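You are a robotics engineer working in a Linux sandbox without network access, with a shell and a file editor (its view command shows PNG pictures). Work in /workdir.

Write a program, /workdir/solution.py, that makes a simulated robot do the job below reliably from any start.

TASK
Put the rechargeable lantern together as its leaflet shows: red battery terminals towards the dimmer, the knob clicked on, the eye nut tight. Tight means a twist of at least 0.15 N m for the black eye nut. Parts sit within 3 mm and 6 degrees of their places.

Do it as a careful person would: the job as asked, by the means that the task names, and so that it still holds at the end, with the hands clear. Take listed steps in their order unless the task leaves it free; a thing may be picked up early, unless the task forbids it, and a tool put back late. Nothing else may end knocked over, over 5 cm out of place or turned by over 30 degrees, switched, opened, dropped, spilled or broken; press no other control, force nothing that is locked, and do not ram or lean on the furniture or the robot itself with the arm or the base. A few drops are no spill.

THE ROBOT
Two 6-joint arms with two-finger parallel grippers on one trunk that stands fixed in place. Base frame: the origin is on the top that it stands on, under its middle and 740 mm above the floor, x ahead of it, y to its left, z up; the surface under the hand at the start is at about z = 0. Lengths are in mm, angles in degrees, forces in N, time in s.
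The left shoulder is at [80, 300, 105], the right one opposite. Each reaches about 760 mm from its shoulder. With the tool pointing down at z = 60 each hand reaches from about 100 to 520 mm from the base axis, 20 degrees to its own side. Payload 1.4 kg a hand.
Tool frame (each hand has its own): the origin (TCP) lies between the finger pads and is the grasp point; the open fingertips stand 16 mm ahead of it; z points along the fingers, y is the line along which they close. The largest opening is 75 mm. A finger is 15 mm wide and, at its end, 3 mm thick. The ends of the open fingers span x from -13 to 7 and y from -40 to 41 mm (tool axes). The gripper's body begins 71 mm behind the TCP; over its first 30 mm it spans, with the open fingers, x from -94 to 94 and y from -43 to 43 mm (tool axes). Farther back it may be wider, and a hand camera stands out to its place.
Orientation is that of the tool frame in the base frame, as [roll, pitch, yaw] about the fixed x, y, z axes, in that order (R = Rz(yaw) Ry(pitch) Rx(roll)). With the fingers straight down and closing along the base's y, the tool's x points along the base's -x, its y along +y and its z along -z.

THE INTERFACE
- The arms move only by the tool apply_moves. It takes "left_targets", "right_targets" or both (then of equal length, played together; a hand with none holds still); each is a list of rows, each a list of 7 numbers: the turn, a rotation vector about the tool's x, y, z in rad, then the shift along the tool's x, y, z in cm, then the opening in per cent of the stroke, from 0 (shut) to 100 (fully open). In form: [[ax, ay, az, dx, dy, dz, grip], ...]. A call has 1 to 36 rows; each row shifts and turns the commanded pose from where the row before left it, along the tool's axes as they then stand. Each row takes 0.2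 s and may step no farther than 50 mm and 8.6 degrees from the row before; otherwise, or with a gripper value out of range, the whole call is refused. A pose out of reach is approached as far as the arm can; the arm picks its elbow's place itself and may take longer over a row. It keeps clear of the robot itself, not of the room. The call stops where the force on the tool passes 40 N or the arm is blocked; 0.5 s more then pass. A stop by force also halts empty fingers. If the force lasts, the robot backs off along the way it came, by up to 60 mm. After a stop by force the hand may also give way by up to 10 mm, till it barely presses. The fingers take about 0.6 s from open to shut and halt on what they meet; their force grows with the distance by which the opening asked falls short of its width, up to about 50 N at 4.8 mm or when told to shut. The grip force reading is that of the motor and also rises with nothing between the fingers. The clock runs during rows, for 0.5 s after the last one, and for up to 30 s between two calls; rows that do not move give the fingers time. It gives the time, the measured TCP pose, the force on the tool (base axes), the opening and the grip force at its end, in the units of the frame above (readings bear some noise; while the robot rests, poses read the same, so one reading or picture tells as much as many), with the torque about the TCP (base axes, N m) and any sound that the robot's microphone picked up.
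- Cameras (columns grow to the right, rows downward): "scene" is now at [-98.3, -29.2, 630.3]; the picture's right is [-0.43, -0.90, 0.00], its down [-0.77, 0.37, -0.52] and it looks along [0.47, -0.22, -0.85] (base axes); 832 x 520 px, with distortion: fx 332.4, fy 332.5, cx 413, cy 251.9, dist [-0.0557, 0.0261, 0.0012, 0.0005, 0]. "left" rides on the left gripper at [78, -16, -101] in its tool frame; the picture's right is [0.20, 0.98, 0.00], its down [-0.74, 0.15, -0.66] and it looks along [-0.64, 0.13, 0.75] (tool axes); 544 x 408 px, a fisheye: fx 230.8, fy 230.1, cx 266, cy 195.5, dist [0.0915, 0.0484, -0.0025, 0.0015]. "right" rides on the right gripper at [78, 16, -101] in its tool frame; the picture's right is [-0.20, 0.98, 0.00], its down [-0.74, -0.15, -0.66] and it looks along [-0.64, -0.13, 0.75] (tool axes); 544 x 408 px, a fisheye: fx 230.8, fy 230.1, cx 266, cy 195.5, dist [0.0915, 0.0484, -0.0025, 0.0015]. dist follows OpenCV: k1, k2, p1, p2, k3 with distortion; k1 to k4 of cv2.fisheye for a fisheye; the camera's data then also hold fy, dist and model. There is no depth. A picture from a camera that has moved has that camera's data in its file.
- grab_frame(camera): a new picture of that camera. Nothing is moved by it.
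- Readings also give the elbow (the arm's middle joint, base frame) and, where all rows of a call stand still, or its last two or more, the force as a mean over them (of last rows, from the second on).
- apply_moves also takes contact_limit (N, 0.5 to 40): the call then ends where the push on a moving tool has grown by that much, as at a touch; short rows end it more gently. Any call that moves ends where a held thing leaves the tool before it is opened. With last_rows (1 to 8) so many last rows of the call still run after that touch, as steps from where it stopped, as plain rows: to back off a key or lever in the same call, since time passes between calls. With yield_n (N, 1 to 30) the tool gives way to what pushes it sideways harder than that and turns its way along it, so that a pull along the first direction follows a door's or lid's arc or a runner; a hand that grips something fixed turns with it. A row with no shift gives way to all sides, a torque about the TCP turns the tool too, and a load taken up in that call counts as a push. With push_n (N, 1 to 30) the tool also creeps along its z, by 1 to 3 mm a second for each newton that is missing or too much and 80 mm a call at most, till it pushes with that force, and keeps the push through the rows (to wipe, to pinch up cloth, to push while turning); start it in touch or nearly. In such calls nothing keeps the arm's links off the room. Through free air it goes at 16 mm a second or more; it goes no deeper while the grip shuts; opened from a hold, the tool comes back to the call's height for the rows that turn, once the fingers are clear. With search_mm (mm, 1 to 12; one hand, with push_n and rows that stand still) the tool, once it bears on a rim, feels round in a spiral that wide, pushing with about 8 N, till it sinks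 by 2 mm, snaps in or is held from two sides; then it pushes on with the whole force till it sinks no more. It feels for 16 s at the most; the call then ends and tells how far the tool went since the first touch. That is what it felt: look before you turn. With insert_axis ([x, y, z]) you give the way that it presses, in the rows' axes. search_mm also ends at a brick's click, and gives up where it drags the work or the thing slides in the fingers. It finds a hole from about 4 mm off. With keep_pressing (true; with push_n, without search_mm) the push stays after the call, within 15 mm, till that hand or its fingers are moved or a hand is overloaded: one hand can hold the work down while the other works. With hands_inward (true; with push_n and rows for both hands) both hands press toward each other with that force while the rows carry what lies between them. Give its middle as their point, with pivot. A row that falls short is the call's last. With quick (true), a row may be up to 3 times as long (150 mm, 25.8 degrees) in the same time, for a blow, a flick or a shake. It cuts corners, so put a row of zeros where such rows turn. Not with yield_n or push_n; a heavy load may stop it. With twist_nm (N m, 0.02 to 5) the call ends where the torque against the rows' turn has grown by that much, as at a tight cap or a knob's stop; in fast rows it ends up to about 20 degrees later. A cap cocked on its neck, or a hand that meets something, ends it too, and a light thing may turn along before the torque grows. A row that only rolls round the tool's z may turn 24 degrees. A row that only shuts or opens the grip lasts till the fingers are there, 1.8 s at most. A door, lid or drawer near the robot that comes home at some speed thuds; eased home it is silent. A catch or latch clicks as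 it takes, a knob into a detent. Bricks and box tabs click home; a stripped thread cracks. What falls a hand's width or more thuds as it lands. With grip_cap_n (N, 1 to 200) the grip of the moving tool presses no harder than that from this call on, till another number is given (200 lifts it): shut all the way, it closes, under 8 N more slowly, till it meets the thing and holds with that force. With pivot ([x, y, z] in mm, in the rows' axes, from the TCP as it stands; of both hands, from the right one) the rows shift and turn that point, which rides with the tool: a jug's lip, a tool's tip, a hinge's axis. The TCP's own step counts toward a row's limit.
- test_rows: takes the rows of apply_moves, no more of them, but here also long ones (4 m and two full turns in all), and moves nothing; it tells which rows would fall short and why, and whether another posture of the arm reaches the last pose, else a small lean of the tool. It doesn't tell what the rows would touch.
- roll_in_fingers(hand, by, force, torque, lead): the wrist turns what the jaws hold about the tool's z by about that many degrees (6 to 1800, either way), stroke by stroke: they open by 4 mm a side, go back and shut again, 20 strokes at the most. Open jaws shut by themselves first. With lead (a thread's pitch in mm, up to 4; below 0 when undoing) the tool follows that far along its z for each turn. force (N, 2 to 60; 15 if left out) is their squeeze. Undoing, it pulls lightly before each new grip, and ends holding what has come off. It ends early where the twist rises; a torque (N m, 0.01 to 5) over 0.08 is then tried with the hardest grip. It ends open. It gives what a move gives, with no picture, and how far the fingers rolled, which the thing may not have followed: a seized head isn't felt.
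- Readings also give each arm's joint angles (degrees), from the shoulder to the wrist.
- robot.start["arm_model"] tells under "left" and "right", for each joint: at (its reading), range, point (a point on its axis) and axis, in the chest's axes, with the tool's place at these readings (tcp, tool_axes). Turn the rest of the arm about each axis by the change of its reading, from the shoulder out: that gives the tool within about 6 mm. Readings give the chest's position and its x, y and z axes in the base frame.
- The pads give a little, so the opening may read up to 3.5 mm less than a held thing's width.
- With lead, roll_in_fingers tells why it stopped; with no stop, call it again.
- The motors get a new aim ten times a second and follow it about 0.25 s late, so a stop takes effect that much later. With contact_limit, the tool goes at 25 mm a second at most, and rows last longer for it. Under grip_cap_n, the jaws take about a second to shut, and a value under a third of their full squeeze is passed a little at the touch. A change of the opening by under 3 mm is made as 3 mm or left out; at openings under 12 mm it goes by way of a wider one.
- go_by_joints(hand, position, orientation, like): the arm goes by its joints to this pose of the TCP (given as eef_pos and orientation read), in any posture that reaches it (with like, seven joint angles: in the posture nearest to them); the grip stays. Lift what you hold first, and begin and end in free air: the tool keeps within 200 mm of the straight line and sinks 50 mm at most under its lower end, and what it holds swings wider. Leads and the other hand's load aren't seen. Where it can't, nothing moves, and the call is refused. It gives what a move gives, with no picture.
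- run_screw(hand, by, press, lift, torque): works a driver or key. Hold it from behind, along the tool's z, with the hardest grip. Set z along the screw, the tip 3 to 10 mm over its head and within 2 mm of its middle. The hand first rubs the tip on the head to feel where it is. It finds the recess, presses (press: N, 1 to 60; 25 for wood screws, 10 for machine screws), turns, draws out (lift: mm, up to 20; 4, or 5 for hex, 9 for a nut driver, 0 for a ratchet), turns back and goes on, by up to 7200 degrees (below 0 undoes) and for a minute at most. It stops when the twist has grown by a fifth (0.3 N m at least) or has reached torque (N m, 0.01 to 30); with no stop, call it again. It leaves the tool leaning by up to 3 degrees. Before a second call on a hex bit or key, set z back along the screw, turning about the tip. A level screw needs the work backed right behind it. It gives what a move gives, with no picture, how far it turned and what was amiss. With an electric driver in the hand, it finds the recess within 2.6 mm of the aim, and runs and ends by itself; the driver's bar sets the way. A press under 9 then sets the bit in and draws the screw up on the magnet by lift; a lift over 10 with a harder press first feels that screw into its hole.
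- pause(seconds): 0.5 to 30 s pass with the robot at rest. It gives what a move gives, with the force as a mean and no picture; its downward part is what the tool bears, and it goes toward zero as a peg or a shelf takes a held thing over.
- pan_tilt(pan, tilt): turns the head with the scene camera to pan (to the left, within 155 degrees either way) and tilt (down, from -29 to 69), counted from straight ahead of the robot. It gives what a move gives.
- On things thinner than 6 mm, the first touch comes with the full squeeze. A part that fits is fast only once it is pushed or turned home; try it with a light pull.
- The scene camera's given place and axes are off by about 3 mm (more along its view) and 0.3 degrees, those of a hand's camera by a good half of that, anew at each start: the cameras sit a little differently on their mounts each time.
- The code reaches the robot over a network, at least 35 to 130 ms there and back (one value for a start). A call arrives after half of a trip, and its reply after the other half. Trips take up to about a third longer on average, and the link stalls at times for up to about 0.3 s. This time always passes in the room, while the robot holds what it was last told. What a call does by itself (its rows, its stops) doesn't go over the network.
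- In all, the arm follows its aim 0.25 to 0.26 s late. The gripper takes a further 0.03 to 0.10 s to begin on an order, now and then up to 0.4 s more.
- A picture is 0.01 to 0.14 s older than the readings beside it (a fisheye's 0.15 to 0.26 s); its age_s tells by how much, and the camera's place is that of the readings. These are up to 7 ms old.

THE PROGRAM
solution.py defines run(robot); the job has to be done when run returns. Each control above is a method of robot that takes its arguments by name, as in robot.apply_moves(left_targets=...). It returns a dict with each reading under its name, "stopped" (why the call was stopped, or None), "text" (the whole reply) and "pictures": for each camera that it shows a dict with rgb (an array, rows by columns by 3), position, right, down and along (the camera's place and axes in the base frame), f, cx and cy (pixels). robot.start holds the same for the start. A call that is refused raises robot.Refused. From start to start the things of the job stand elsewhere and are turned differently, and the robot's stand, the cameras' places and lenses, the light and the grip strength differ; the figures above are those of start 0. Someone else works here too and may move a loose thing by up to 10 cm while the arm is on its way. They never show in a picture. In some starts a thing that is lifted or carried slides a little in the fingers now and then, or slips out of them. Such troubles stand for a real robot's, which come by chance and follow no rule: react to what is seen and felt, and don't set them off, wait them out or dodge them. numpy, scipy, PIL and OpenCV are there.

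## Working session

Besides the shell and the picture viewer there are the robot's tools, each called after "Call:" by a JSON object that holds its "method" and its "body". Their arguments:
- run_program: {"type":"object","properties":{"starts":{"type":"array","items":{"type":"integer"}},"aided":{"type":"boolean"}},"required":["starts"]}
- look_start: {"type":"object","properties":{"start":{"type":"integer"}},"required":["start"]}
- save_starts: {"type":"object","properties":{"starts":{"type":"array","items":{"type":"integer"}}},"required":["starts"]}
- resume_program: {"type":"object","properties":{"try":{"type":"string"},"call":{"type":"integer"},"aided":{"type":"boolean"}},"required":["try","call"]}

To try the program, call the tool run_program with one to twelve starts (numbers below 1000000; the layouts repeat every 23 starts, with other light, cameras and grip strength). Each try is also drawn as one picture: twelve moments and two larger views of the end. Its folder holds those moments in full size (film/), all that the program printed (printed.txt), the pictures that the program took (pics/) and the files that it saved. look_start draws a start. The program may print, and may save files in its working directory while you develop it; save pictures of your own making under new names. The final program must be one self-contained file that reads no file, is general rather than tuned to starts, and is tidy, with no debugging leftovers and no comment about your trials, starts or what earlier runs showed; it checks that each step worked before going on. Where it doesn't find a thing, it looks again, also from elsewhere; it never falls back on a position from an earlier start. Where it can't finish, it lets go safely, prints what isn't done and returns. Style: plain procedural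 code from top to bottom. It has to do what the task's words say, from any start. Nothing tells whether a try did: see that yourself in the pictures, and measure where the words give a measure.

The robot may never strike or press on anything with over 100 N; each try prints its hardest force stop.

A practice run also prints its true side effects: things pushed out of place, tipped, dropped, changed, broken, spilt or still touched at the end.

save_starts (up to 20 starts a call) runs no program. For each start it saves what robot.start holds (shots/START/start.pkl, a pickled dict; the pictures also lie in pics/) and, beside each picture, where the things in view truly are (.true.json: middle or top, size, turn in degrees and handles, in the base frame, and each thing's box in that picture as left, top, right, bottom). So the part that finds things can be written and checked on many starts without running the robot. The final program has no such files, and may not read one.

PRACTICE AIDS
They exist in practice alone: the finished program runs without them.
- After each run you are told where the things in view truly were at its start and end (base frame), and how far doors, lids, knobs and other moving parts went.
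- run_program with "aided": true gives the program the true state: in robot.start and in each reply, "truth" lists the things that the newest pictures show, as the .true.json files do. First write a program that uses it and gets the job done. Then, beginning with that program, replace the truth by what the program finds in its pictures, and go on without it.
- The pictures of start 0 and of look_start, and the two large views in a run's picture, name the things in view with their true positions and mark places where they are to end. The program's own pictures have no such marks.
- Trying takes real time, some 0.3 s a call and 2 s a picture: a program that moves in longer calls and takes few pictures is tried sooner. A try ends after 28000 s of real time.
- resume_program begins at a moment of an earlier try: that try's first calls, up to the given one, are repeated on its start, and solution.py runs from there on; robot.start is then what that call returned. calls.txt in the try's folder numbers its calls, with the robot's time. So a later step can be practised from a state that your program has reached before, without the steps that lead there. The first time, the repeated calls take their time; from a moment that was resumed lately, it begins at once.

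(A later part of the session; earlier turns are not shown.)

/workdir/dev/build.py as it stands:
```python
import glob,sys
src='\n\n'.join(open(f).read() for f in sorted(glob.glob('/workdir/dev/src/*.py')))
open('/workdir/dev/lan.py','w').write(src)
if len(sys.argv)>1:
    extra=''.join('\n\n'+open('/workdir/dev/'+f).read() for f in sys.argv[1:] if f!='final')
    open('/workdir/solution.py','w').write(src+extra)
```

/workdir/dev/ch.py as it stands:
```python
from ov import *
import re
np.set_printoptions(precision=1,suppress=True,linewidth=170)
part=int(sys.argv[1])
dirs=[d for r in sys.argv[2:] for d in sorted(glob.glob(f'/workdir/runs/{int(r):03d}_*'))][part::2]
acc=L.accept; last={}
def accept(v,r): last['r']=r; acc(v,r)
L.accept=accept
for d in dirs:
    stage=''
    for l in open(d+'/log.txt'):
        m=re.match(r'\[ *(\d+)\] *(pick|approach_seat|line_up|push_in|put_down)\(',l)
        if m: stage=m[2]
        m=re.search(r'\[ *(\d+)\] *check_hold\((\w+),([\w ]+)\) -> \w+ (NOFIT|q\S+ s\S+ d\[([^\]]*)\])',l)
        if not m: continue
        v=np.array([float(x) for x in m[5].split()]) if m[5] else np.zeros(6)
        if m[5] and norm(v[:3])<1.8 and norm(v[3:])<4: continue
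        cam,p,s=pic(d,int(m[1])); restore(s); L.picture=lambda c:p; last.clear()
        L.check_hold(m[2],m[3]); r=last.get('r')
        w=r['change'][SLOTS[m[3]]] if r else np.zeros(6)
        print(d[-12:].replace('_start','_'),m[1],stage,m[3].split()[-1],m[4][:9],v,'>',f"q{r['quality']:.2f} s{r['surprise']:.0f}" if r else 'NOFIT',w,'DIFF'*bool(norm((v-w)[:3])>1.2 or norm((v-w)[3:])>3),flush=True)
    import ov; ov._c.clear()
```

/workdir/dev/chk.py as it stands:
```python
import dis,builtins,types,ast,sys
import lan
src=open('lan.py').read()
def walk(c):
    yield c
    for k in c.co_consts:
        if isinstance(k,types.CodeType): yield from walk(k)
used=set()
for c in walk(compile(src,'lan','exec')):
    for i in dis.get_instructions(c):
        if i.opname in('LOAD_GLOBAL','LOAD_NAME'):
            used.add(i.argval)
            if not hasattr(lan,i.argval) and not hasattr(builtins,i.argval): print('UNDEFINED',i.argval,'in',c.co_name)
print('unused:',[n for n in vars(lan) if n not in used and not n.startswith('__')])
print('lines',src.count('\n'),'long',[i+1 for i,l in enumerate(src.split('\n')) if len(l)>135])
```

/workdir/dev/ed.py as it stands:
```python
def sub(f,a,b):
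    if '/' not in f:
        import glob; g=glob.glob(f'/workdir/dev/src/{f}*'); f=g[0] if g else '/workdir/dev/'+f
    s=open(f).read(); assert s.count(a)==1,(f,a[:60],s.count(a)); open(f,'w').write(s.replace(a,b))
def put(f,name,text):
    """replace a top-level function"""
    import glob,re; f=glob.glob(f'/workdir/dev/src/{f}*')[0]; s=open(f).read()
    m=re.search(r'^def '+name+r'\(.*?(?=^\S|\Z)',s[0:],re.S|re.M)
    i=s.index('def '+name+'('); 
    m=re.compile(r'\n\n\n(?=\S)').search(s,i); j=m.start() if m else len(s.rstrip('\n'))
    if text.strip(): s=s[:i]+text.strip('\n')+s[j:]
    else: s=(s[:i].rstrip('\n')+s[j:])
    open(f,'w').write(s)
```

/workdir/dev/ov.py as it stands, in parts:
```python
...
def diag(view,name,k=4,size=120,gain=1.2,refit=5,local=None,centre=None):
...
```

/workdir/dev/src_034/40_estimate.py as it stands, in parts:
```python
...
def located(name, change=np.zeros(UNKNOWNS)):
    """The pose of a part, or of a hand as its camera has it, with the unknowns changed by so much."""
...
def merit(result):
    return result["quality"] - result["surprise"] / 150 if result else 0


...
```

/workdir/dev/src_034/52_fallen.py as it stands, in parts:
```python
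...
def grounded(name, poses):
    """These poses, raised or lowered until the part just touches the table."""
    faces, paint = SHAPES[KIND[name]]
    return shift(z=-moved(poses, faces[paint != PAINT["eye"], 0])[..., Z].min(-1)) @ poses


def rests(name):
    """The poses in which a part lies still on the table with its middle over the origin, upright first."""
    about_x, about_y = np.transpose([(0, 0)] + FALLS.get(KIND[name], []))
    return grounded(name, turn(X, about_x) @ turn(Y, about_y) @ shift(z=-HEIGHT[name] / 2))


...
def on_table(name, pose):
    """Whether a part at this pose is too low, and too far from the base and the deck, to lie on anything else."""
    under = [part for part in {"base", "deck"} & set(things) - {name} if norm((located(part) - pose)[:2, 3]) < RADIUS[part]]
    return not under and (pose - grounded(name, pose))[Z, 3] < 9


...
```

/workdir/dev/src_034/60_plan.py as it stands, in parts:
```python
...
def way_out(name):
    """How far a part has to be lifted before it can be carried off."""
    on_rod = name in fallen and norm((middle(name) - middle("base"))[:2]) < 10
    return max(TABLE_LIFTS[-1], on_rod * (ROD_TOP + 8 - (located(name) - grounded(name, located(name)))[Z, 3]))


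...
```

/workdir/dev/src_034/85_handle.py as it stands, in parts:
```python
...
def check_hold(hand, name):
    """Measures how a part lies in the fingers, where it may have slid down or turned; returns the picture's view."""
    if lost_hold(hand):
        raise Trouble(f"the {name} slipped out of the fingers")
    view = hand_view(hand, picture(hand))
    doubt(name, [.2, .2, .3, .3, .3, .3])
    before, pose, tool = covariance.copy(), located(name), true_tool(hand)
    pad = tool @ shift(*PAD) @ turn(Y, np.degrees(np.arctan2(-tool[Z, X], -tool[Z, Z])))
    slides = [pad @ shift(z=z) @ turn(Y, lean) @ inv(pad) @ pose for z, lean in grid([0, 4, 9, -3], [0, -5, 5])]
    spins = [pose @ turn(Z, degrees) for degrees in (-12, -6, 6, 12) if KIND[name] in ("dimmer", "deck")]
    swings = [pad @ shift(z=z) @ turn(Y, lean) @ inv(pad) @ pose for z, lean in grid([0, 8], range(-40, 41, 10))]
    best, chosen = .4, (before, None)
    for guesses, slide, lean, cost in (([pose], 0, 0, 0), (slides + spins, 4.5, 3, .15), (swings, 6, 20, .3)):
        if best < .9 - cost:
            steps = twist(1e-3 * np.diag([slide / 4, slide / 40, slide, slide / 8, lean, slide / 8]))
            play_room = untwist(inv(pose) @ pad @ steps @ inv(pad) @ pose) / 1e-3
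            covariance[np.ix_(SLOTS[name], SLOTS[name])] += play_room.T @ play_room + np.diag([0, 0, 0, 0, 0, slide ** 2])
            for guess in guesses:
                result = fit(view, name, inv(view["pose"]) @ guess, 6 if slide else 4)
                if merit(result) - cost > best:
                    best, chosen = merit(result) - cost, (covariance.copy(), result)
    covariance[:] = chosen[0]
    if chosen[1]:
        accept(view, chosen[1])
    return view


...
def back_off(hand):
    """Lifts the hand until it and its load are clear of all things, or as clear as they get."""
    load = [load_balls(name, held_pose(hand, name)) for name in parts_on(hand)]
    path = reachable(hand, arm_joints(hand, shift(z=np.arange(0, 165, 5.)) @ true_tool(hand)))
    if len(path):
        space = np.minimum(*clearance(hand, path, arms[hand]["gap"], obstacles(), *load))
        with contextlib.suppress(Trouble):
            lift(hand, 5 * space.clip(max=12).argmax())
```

View /workdir/tmp/o.png

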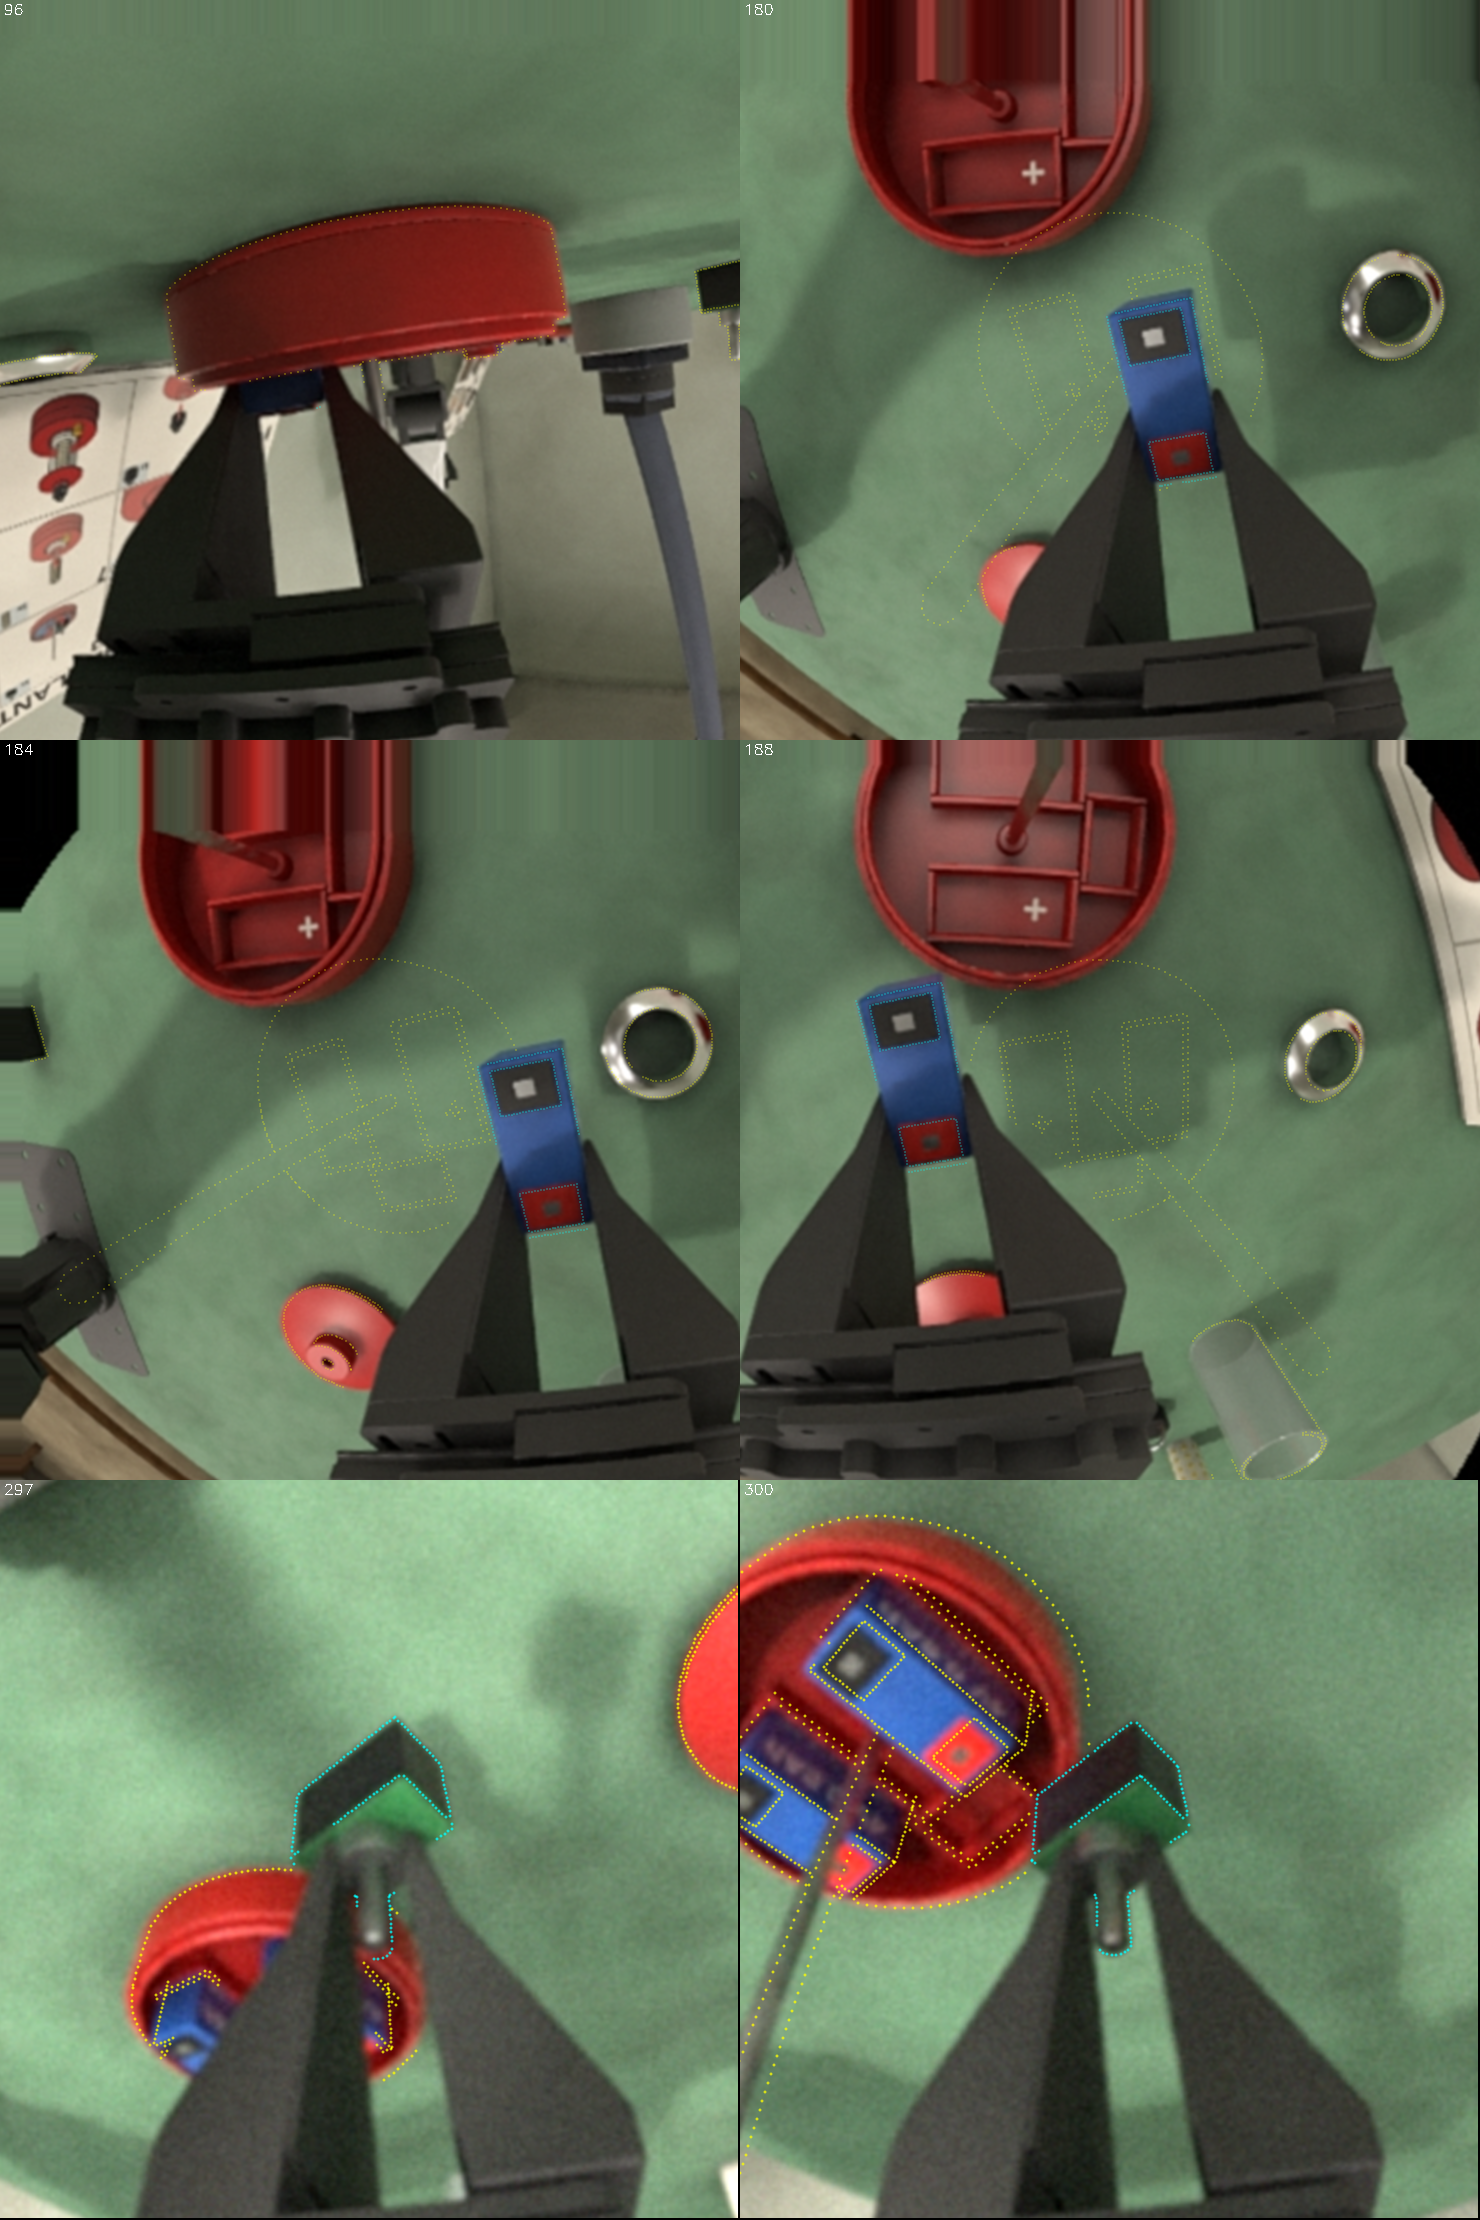

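```bash
cd /workdir/dev && cat > e.py <<'E'
from ed import *
sub('85','np.diag([slide / 4, slide / 40,','np.diag([slide / 8, slide / 40,')
sub('85','''                if merit(result) - cost > best:
''','''                if merit(result) - cost > best and altitude(name, view["pose"] @ result["local"]) > -4:
''')
sub('85','space.clip(max=12)','space.clip(max=20)')
sub('52','''def rests(name):''','''def altitude(name, pose):
    return (pose - grounded(name, pose))[Z, 3]


def rests(name):''')
sub('52','(pose - grounded(name, pose))[Z, 3] < 9','altitude(name, pose) < 9')
sub('60','(located(name) - grounded(name, located(name)))[Z, 3]','altitude(name, located(name))')
E
python3 e.py; python3 build.py; cp /workdir/tmp/ch0.txt /workdir/tmp/ch0.old; cp /workdir/tmp/ch1.txt /workdir/tmp/ch1.old
(python3 ch.py 0 31 32 33 34 > /workdir/tmp/ch0.txt 2>&1 & python3 ch.py 1 31 32 33 34 > /workdir/tmp/ch1.txt 2>&1; wait); cat /workdir/tmp/ch?.txt | sort | sed 's/  */ /g'
```

```text
031_161 201 push_in dimmer q0.85 s10 [-0.1 -8.1 -0.6 -8. -0.1 -0.1] > q0.69 s14 [ 0.2 -0.1 0.8 -1. 0. 0. ] DIFF
031_161 450 pick globe q0.57 s13 [-1.9 -1.5 0.9 -0.7 0.9 -0.1] > q0.57 s13 [-1.9 -1.5 0.9 -0.7 1. -0.1] 
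031_162 426 line_up reflector q0.66 s6 [-1.2 0.3 1.6 0.2 -2.7 0.8] > q0.60 s1 [-0.4 0.2 -0.6 0.8 2.2 -0.2] DIFF
031_163 127 approach_seat battery q0.84 s5 [-0.5 2.2 -2.6 4.5 0.7 -0.1] > q0.82 s9 [-0.2 -0. -0.5 0.9 -0.1 -0.2] DIFF
031_163 188 push_in dimmer q0.81 s6 [-0. 4.4 0.4 -3.6 0.4 -1.2] > q0.72 s18 [-0.1 -0.2 0.9 -1. 0.2 -0. ] DIFF
031_164 236 push_in dimmer q0.77 s3 [ 0. -3. 1.3 -4.8 0.1 -0.7] > q0.82 s8 [ 0.1 -3.7 -1.5 -7.8 0. -0. ] DIFF
031_164 389 put_down reflector q0.70 s2 [ 2.6 0.8 -1.3 1.1 -3.3 -0.9] > q0.51 s1 [ 0.1 0.1 0.1 0.2 -0.2 0. ] DIFF
031_165 114 line_up battery q0.83 s2 [ 0.4 -0. 3.1 0.2 -1.1 2.4] > q0.87 s0 [ 0.3 0. 0.1 0. -0.5 1.1] DIFF
031_165 128 push_in battery q0.66 s2 [-0.9 0.1 -5. 0.1 -1.4 -0. ] > q0.78 s5 [ 0.3 0.5 -4.7 1.5 -0.9 -0.4] DIFF
031_165 204 line_up dimmer q0.68 s5 [-0.3 3.6 -1.1 5.2 0.3 2.6] > q0.54 s8 [ 0.1 -0.2 -0.9 0.4 0.2 -0.1] DIFF
031_165 255 push_in dimmer q0.74 s12 [ 0.1 2. 1. 1.9 -0.4 -0.4] > q0.74 s12 [ 0.1 2. 1. 1.9 -0.4 -0.4] 
031_165 558 approach_seat hood q0.75 s3 [-0.6 -1.3 -4.7 -3.3 1.6 -0.4] > q0.75 s3 [-0.6 -1.3 -4.6 -3.3 1.6 -0.5] 
031_172 314 line_up knob q0.80 s3 [ 0.5 2.5 -1.2 -2.1 -0.7 3.5] > q0.49 s1 [-0. -0.1 0.1 -0.1 -0.2 0. ] DIFF
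031_172 449 pick globe q0.71 s9 [-1.7 -0.8 0.6 -0.8 -0.2 -0.1] > q0.71 s9 [-1.7 -0.8 0.6 -0.8 -0.2 -0.1] 
031_173 155 put_down battery q0.85 s3 [ 0.2 2.2 -4.8 2.5 -0.2 -0.3] > q0.84 s3 [-0.1 1.8 -4.6 2.6 0.2 0.4] 
031_173 551 put_down globe NOFIT [0. 0. 0. 0. 0. 0.] > NOFIT [0. 0. 0. 0. 0. 0.] 
031_173 583 pick globe q0.83 s7 [ 0.1 1.8 0. 1. 0.2 -0. ] > q0.83 s7 [ 0.1 1.8 0. 1. 0.2 -0. ] 
031_173 586 approach_seat globe q0.79 s4 [ 1.5 -0.9 -2.5 -1. -1.6 -1.1] > q0.76 s2 [ 0.7 -0.8 -2.9 -0.4 -0.2 -0.8] 
031_173 81 put_down battery q0.91 s5 [-2.4 -0.2 -3.3 -0.4 6.1 -0.2] > q0.91 s5 [-2.5 -0.3 -3.4 -0.4 6.1 -0.2] 
031_177 148 approach_seat battery q0.84 s4 [-0.3 -1.9 -1.2 -4.1 0.7 -0. ] > q0.77 s5 [ 0.1 0.1 -0.2 -0.7 0.2 -0.2] DIFF
031_177 292 push_in dimmer q0.83 s2 [ 0. 4.6 -1.1 2.7 0.1 0.3] > q0.81 s1 [-0.2 -1.3 0.5 -2.4 0.2 -1.9] DIFF
031_177 479 approach_seat reflector q0.87 s2 [ 1. -1. -3.9 0.8 0.9 -0.4] > q0.88 s6 [ 0.8 -0.8 -4.6 0.8 0.8 0.3] 
031_177 603 approach_seat hood q0.84 s4 [ 0. 0.8 -6.4 2.8 -0.8 -0.6] > q0.84 s3 [ 0.1 0.9 -6.5 2.7 -0.8 0.3] 
031_177 77 put_down battery q0.85 s4 [ 0.2 1.8 -4.9 4.2 -0.1 0.1] > q0.83 s5 [ 0.5 2. -5. 4.4 -0.4 -0.1] 
031_179 196 pick dimmer q0.76 s12 [ 1.1 -1. -5.7 0.6 1.3 -11.9] > q0.77 s11 [ 0.9 -0.9 -5.1 0.2 0.9 -11.8] 
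031_180 130 push_in battery q0.59 s2 [-2.6 -0.3 -0.5 -0.6 4.1 -0.4] > NOFIT [0. 0. 0. 0. 0. 0.] DIFF
031_180 185 approach_seat battery q0.90 s2 [-2.6 0.2 -2.2 -0.2 2. -1. ] > q0.79 s2 [-1.9 0. -2.6 -0.2 2.8 -1.9] 
031_181 261 push_in dimmer q0.78 s2 [ 0. -1.4 1.9 -3.2 -0. -2. ] > q0.75 s2 [ 0.1 -1.4 1.9 -3.3 -0.2 -2.7] 
032_189 55 pick battery q0.85 s22 [ 1.3 1.6 0.6 1.6 -1.4 -0. ] > q0.79 s3 [-0.3 0.4 0.7 0.4 0.2 -0.2] DIFF
032_190 104 pick battery q0.81 s17 [ 1.4 1.2 0.8 1.4 -1. 0.3] > q0.83 s1 [ 0.6 -0.5 0.1 -0.3 -0. 0.1] DIFF
032_190 167 approach_seat dimmer q0.84 s2 [ 0. -1.7 -2.4 -3.8 -0. 1.1] > q0.84 s2 [ 0. -1.6 -2.2 -4. -0. 1.1] 
032_190 775 put_down globe q0.63 s5 [-1.1 -0.1 -6.3 -0.5 0. -1.3] > q0.63 s4 [-0.8 -0.3 -6.5 -0.4 0.2 -0.4] 
032_191 101 line_up battery q0.78 s2 [ 1.6 -0.3 -1.7 -0.3 -2.3 -3.3] > q0.78 s26 [ 0.8 -0.3 -1.4 -0.1 -1.3 -0.5] DIFF
032_191 190 line_up battery q0.85 s2 [-1.6 -0.2 -1.5 -0.2 2.6 2.4] > q0.87 s1 [-1.4 -0.2 -1.5 -0.2 2.6 2.8] 
032_191 323 push_in dimmer q0.86 s7 [ 0.1 6.8 -0.9 6.5 0.2 0. ] > q0.67 s9 [-0.1 0.1 0.6 0.9 0. 0. ] DIFF
032_192 573 line_up globe q0.76 s10 [-1.6 -1.1 -9.1 -0.6 2. 2.4] > q0.75 s7 [-1.9 -1.1 -9.3 -0.6 1.9 2.3] 
032_193 223 push_in dimmer q0.74 s7 [ 0.4 2.2 1.2 -5.1 0.1 0.7] > q0.54 s3 [-0. 0.1 0.5 0.3 -0.1 0. ] DIFF
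032_193 426 pick globe q0.65 s6 [-1.5 -1. -0.1 -0.8 -0.1 0. ] > q0.65 s6 [-1.5 -1. -0.1 -0.8 -0.1 0. ] 
032_198 184 line_up dimmer q0.67 s6 [-0. -0.1 0.8 6.1 0.1 -4.6] > q0.47 s1 [ 0.1 0.1 0.2 -0.1 -0.3 -0. ] DIFF
032_198 222 push_in dimmer q0.78 s4 [ 0. -2. 0.4 -2.2 0.1 -0.2] > q0.78 s4 [ 0. -2. 0.4 -2.2 0.1 -0.2] 
032_198 67 push_in battery q0.69 s1 [ 0.1 1.9 3.5 0.7 -0.2 0.6] > q0.64 s0 [ 0. 0.1 1.4 0.1 -0. 0.1] DIFF
032_201 298 push_in dimmer q0.85 s5 [-0.1 -4.2 0.9 -5.9 0.1 -2.7] > q0.86 s5 [-0.1 -2.8 0.6 -6. 0.1 -2.8] DIFF
032_201 50 put_down base q0.89 s3 [-0.8 -1.1 -5.8 -0.4 0.3 2.7] > q0.89 s2 [-0.8 -1. -5.8 -0.4 0.3 2.7] 
032_201 549 push_in globe q0.80 s4 [ 0.5 -6.4 -1.1 -1.7 -0.8 1.4] > q0.61 s0 [-0.1 -0. 0. -0. 0. 0.1] DIFF
032_203 345 line_up battery q0.81 s1 [ 0.3 -0.1 2.8 -0.1 -0.5 0.4] > q0.66 s3 [ 0.6 -0.2 0.8 0.2 -2.3 1.8] DIFF
032_203 427 pick battery q0.93 s2 [ 2. -0.1 0.1 -0.1 -4.2 0. ] > q0.93 s2 [ 2. -0.1 0.1 -0.1 -4.3 0.1] 
032_203 435 line_up battery q0.70 s2 [-1.8 -0.3 -1.1 -0.2 4.7 -0.7] > q0.63 s15 [-1.1 -0.3 -0.9 -0.2 2.4 -0.1] 
032_206 78 approach_seat battery q0.87 s2 [ 1.6 0.3 -0.2 0.4 -4.6 -0.9] > q0.95 s2 [ 1.4 0.3 -0.2 0.4 -4.2 -0.6] 
033_207 207 line_up dimmer q0.88 s7 [ 0.5 4. -2. 5.5 -0.7 1. ] > q0.87 s6 [ 0.4 2.8 -1.9 5.6 -0.6 0.4] 
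033_207 221 push_in dimmer q0.76 s4 [-0.1 0.4 0.5 -4.7 0.6 -2.3] > q0.67 s16 [-0. -0.3 0.7 -2.2 0.4 -0.5] DIFF
033_207 566 pick globe q0.54 s20 [-2.9 -1.2 0.9 -0.5 1.4 0. ] > q0.54 s20 [-2.9 -1.2 0.9 -0.5 1.4 0. ] 
033_208 522 approach_seat globe q0.70 s9 [ -2.8 -0.1 -10.2 0. 1.6 2.4] > q0.81 s9 [ -0.5 -0. -13.3 0. 0.1 1.7] DIFF
033_208 527 line_up globe q0.54 s14 [ 1. -0.1 -1.7 -0.1 -0.9 0.5] > q0.54 s14 [ 1. -0. -1.7 -0.1 -1. 0.5] 
033_209 180 line_up dimmer q0.69 s2 [ 0.1 -2.6 1.9 -4.2 -0.1 0.3] > q0.49 s1 [ 0.2 0. 0. -0.1 -0.2 -0.2] DIFF
033_209 201 push_in dimmer q0.88 s3 [-0.2 -4.1 -2.1 -3.9 0.1 0.1] > q0.73 s7 [ 0.5 3.5 -0.6 -1.3 0.1 1.1] DIFF
033_210 444 line_up dimmer q0.78 s6 [ 0.2 1.2 1. -5.3 0.1 0.4] > q0.56 s2 [-0. -0. 0.4 0.1 -0.1 -0.1] DIFF
033_211 252 push_in dimmer q0.77 s3 [ 0.1 -1.2 0.7 3.9 0.1 -1.5] > q0.73 s2 [ 0. 1.9 1.4 4.5 0.1 -1.1] DIFF
033_212 512 line_up globe q0.77 s2 [-2. -0.3 -3.2 -0. -0. 2.5] > q0.75 s1 [-1. -0.2 -4.3 -0.1 0.4 1.2] DIFF
033_212 56 approach_seat battery q0.79 s11 [-0.2 4.2 -3. 9.5 0.1 -0. ] > q0.79 s11 [-0.2 4.1 -2.9 9.5 0. 0. ] 
033_218 306 approach_seat reflector q0.89 s4 [-7.1 -2.5 1. 0.1 -1.2 -0.1] > q0.71 s1 [-0.7 0.1 0.2 0.2 -0.5 -0.3] DIFF
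033_219 224 push_in dimmer q0.76 s7 [-0.1 -6.9 -1. 3.1 0.1 -0.3] > q0.69 s4 [ 0.1 0.9 1.3 3.4 0.5 -2.3] DIFF
033_222 209 approach_seat dimmer q0.85 s1 [-0. 1. -2.1 1.6 0. -0.4] > q0.85 s1 [-0. 0.8 -2.1 1.6 0. -0.4] 
033_222 224 push_in dimmer q0.82 s8 [ 0.5 3.6 0.7 -3.2 -0.1 2.1] > q0.80 s2 [ 0.3 -2.1 1.8 -3.9 -0.3 1.5] DIFF
033_223 427 approach_seat knob NOFIT [0. 0. 0. 0. 0. 0.] > NOFIT [0. 0. 0. 0. 0. 0.] 
033_223 518 pick column q0.73 s6 [ 0.8 -1.6 -0.4 -0.3 0.4 -0.1] > q0.73 s6 [ 0.8 -1.6 -0.4 -0.3 0.4 -0.1] 
033_223 521 approach_seat column q0.84 s18 [-1.9 1. -8. 0.8 -2.1 -4.2] > q0.87 s15 [-0.6 1.1 -9.1 0.7 -1.5 -4.7] DIFF
033_229 229 line_up dimmer q0.79 s8 [ 0.4 0.3 1.5 -6. -0.1 -3. ] > q0.57 s0 [ 0. -0. -0. -0.1 0. 0. ] DIFF
034_237 303 push_in battery q0.62 s6 [ 2.5 -0.4 1.2 -1.1 -5. 3.9] > q0.65 s6 [ 2.6 -0.3 1.2 -1. -5.2 4.2] 
034_237 439 push_in dimmer q0.77 s1 [-0. -1.4 -0.3 -2.7 0.2 -3. ] > q0.77 s2 [-0. -1.3 -0.3 -2.9 0.2 -3.3] 
034_238 213 push_in dimmer q0.76 s3 [ 0.1 2.6 1.6 5.3 -0.1 0.1] > q0.76 s3 [ 0.1 2.4 1.6 5.4 -0.2 0.2] 
034_239 253 pick dimmer q0.80 s2 [-0.3 -0.2 2.6 -1.4 0.8 -0.5] > q0.79 s2 [-0.4 -0.3 2.7 -1.2 0.8 -1.3] 
034_239 301 approach_seat deck q0.93 s25 [ 0.1 0.3 -1.9 0.1 -0.3 -0.5] > q0.93 s25 [ 0.1 0.3 -1.9 0.1 -0.3 -0.5] 
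034_239 306 line_up deck q0.93 s2 [ 0.6 0.7 -6. 0.7 -0.4 -0.8] > q0.94 s2 [ 0.5 0.7 -5.9 0.7 -0.5 -0.8] 
034_239 89 line_up battery q0.88 s1 [ 1.5 -0.1 -1.4 -0.3 -1.7 -2.3] > q0.89 s1 [ 1.4 -0.1 -1.4 -0.3 -2. -2.4] 
034_240 111 put_down battery q0.86 s7 [-0.5 7.9 9.9 31.6 0.7 -2.8] > q0.84 s7 [-0.4 8.7 10.2 35.9 0.4 -2.7] DIFF
034_240 365 pick dimmer q0.86 s25 [ 3.8 0.6 -2.7 -0.5 -0.5 18.7] > q0.84 s23 [ 3.3 0.4 -0.5 -0.6 -1.2 17.5] DIFF
034_240 96 push_in battery q0.76 s5 [ 0.2 -17.2 -6.9 -41.5 -1. 3.7] > NOFIT [0. 0. 0. 0. 0. 0.] DIFF
034_241 160 push_in dimmer q0.80 s3 [-0.1 -2.2 1.8 -4.6 0.1 -0.1] > q0.80 s3 [-0.1 -2.1 1.8 -4.6 0.2 -0.1] 
034_241 262 approach_seat knob q0.70 s7 [ 0.1 0. -0.9 -6. 0.1 0.1] > q0.50 s1 [ 0.1 0.2 0.2 -0. -0. 0. ] DIFF
034_243 228 push_in dimmer q0.77 s3 [-0. 2.2 1.1 4.7 0. -2.1] > q0.76 s3 [ 0. 1.9 1.1 4.6 -0.2 0.3] 
034_244 501 approach_seat globe q0.77 s2 [ 0.4 0.2 -6.2 0.4 -0.7 1.7] > q0.78 s3 [ 0.8 0.2 -6.3 0.5 -1. 0.5] 
034_244 83 approach_seat battery q0.85 s5 [ 0. -3.2 -3.6 -6.6 -0.2 -0.1] > q0.85 s5 [ 0. -3.1 -3.5 -6.5 -0.2 -0.2] 
034_247 179 line_up battery q0.97 s2 [ 1.4 -0.1 -3.2 -0.2 -3.9 0.3] > q0.97 s3 [ 1.5 -0.1 -3.3 -0.2 -3.9 0.3] 
034_247 261 line_up battery q0.86 s2 [-1.1 -0.1 4.4 -0.3 1.3 0.1] > q0.63 s8 [ 0. -0.1 -0.3 -0.2 -1.2 -0.2] DIFF
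034_249 297 pick dimmer q0.79 s2 [-1. -1.6 -3. -0.1 0.1 -0.7] > q0.65 s5 [ 0.7 -0.3 -0.1 -0.4 -1. -0.1] DIFF
034_249 422 approach_seat dimmer q0.63 s7 [ 0.3 0.7 -1.1 -0.2 0.6 11. ] > q0.61 s7 [ 0.2 0.8 -1.1 -0.1 0.7 11.1] 
034_250 224 push_in battery q0.48 s2 [ 1.4 0. -0.8 0.1 -4.9 -0.6] > q0.48 s2 [ 1.4 0. -0.8 0.1 -4.9 -0.6] 
034_250 296 push_in dimmer q0.77 s3 [ 0.1 -2. 1.7 -4.5 -0.1 -2.6] > q0.77 s3 [ 0.1 -1.8 1.7 -4.4 -0.1 -2.5] 
034_250 507 pick globe q0.58 s8 [-1.7 -0.8 0. -0.8 0.7 0.2] > q0.58 s8 [-1.7 -0.8 0. -0.8 0.7 0.2] 
```

```bash
cd /workdir/dev && python3 chk.py; python3 build.py wrap.py
```

```text
unused: ['run']
lines 2524 long []
```

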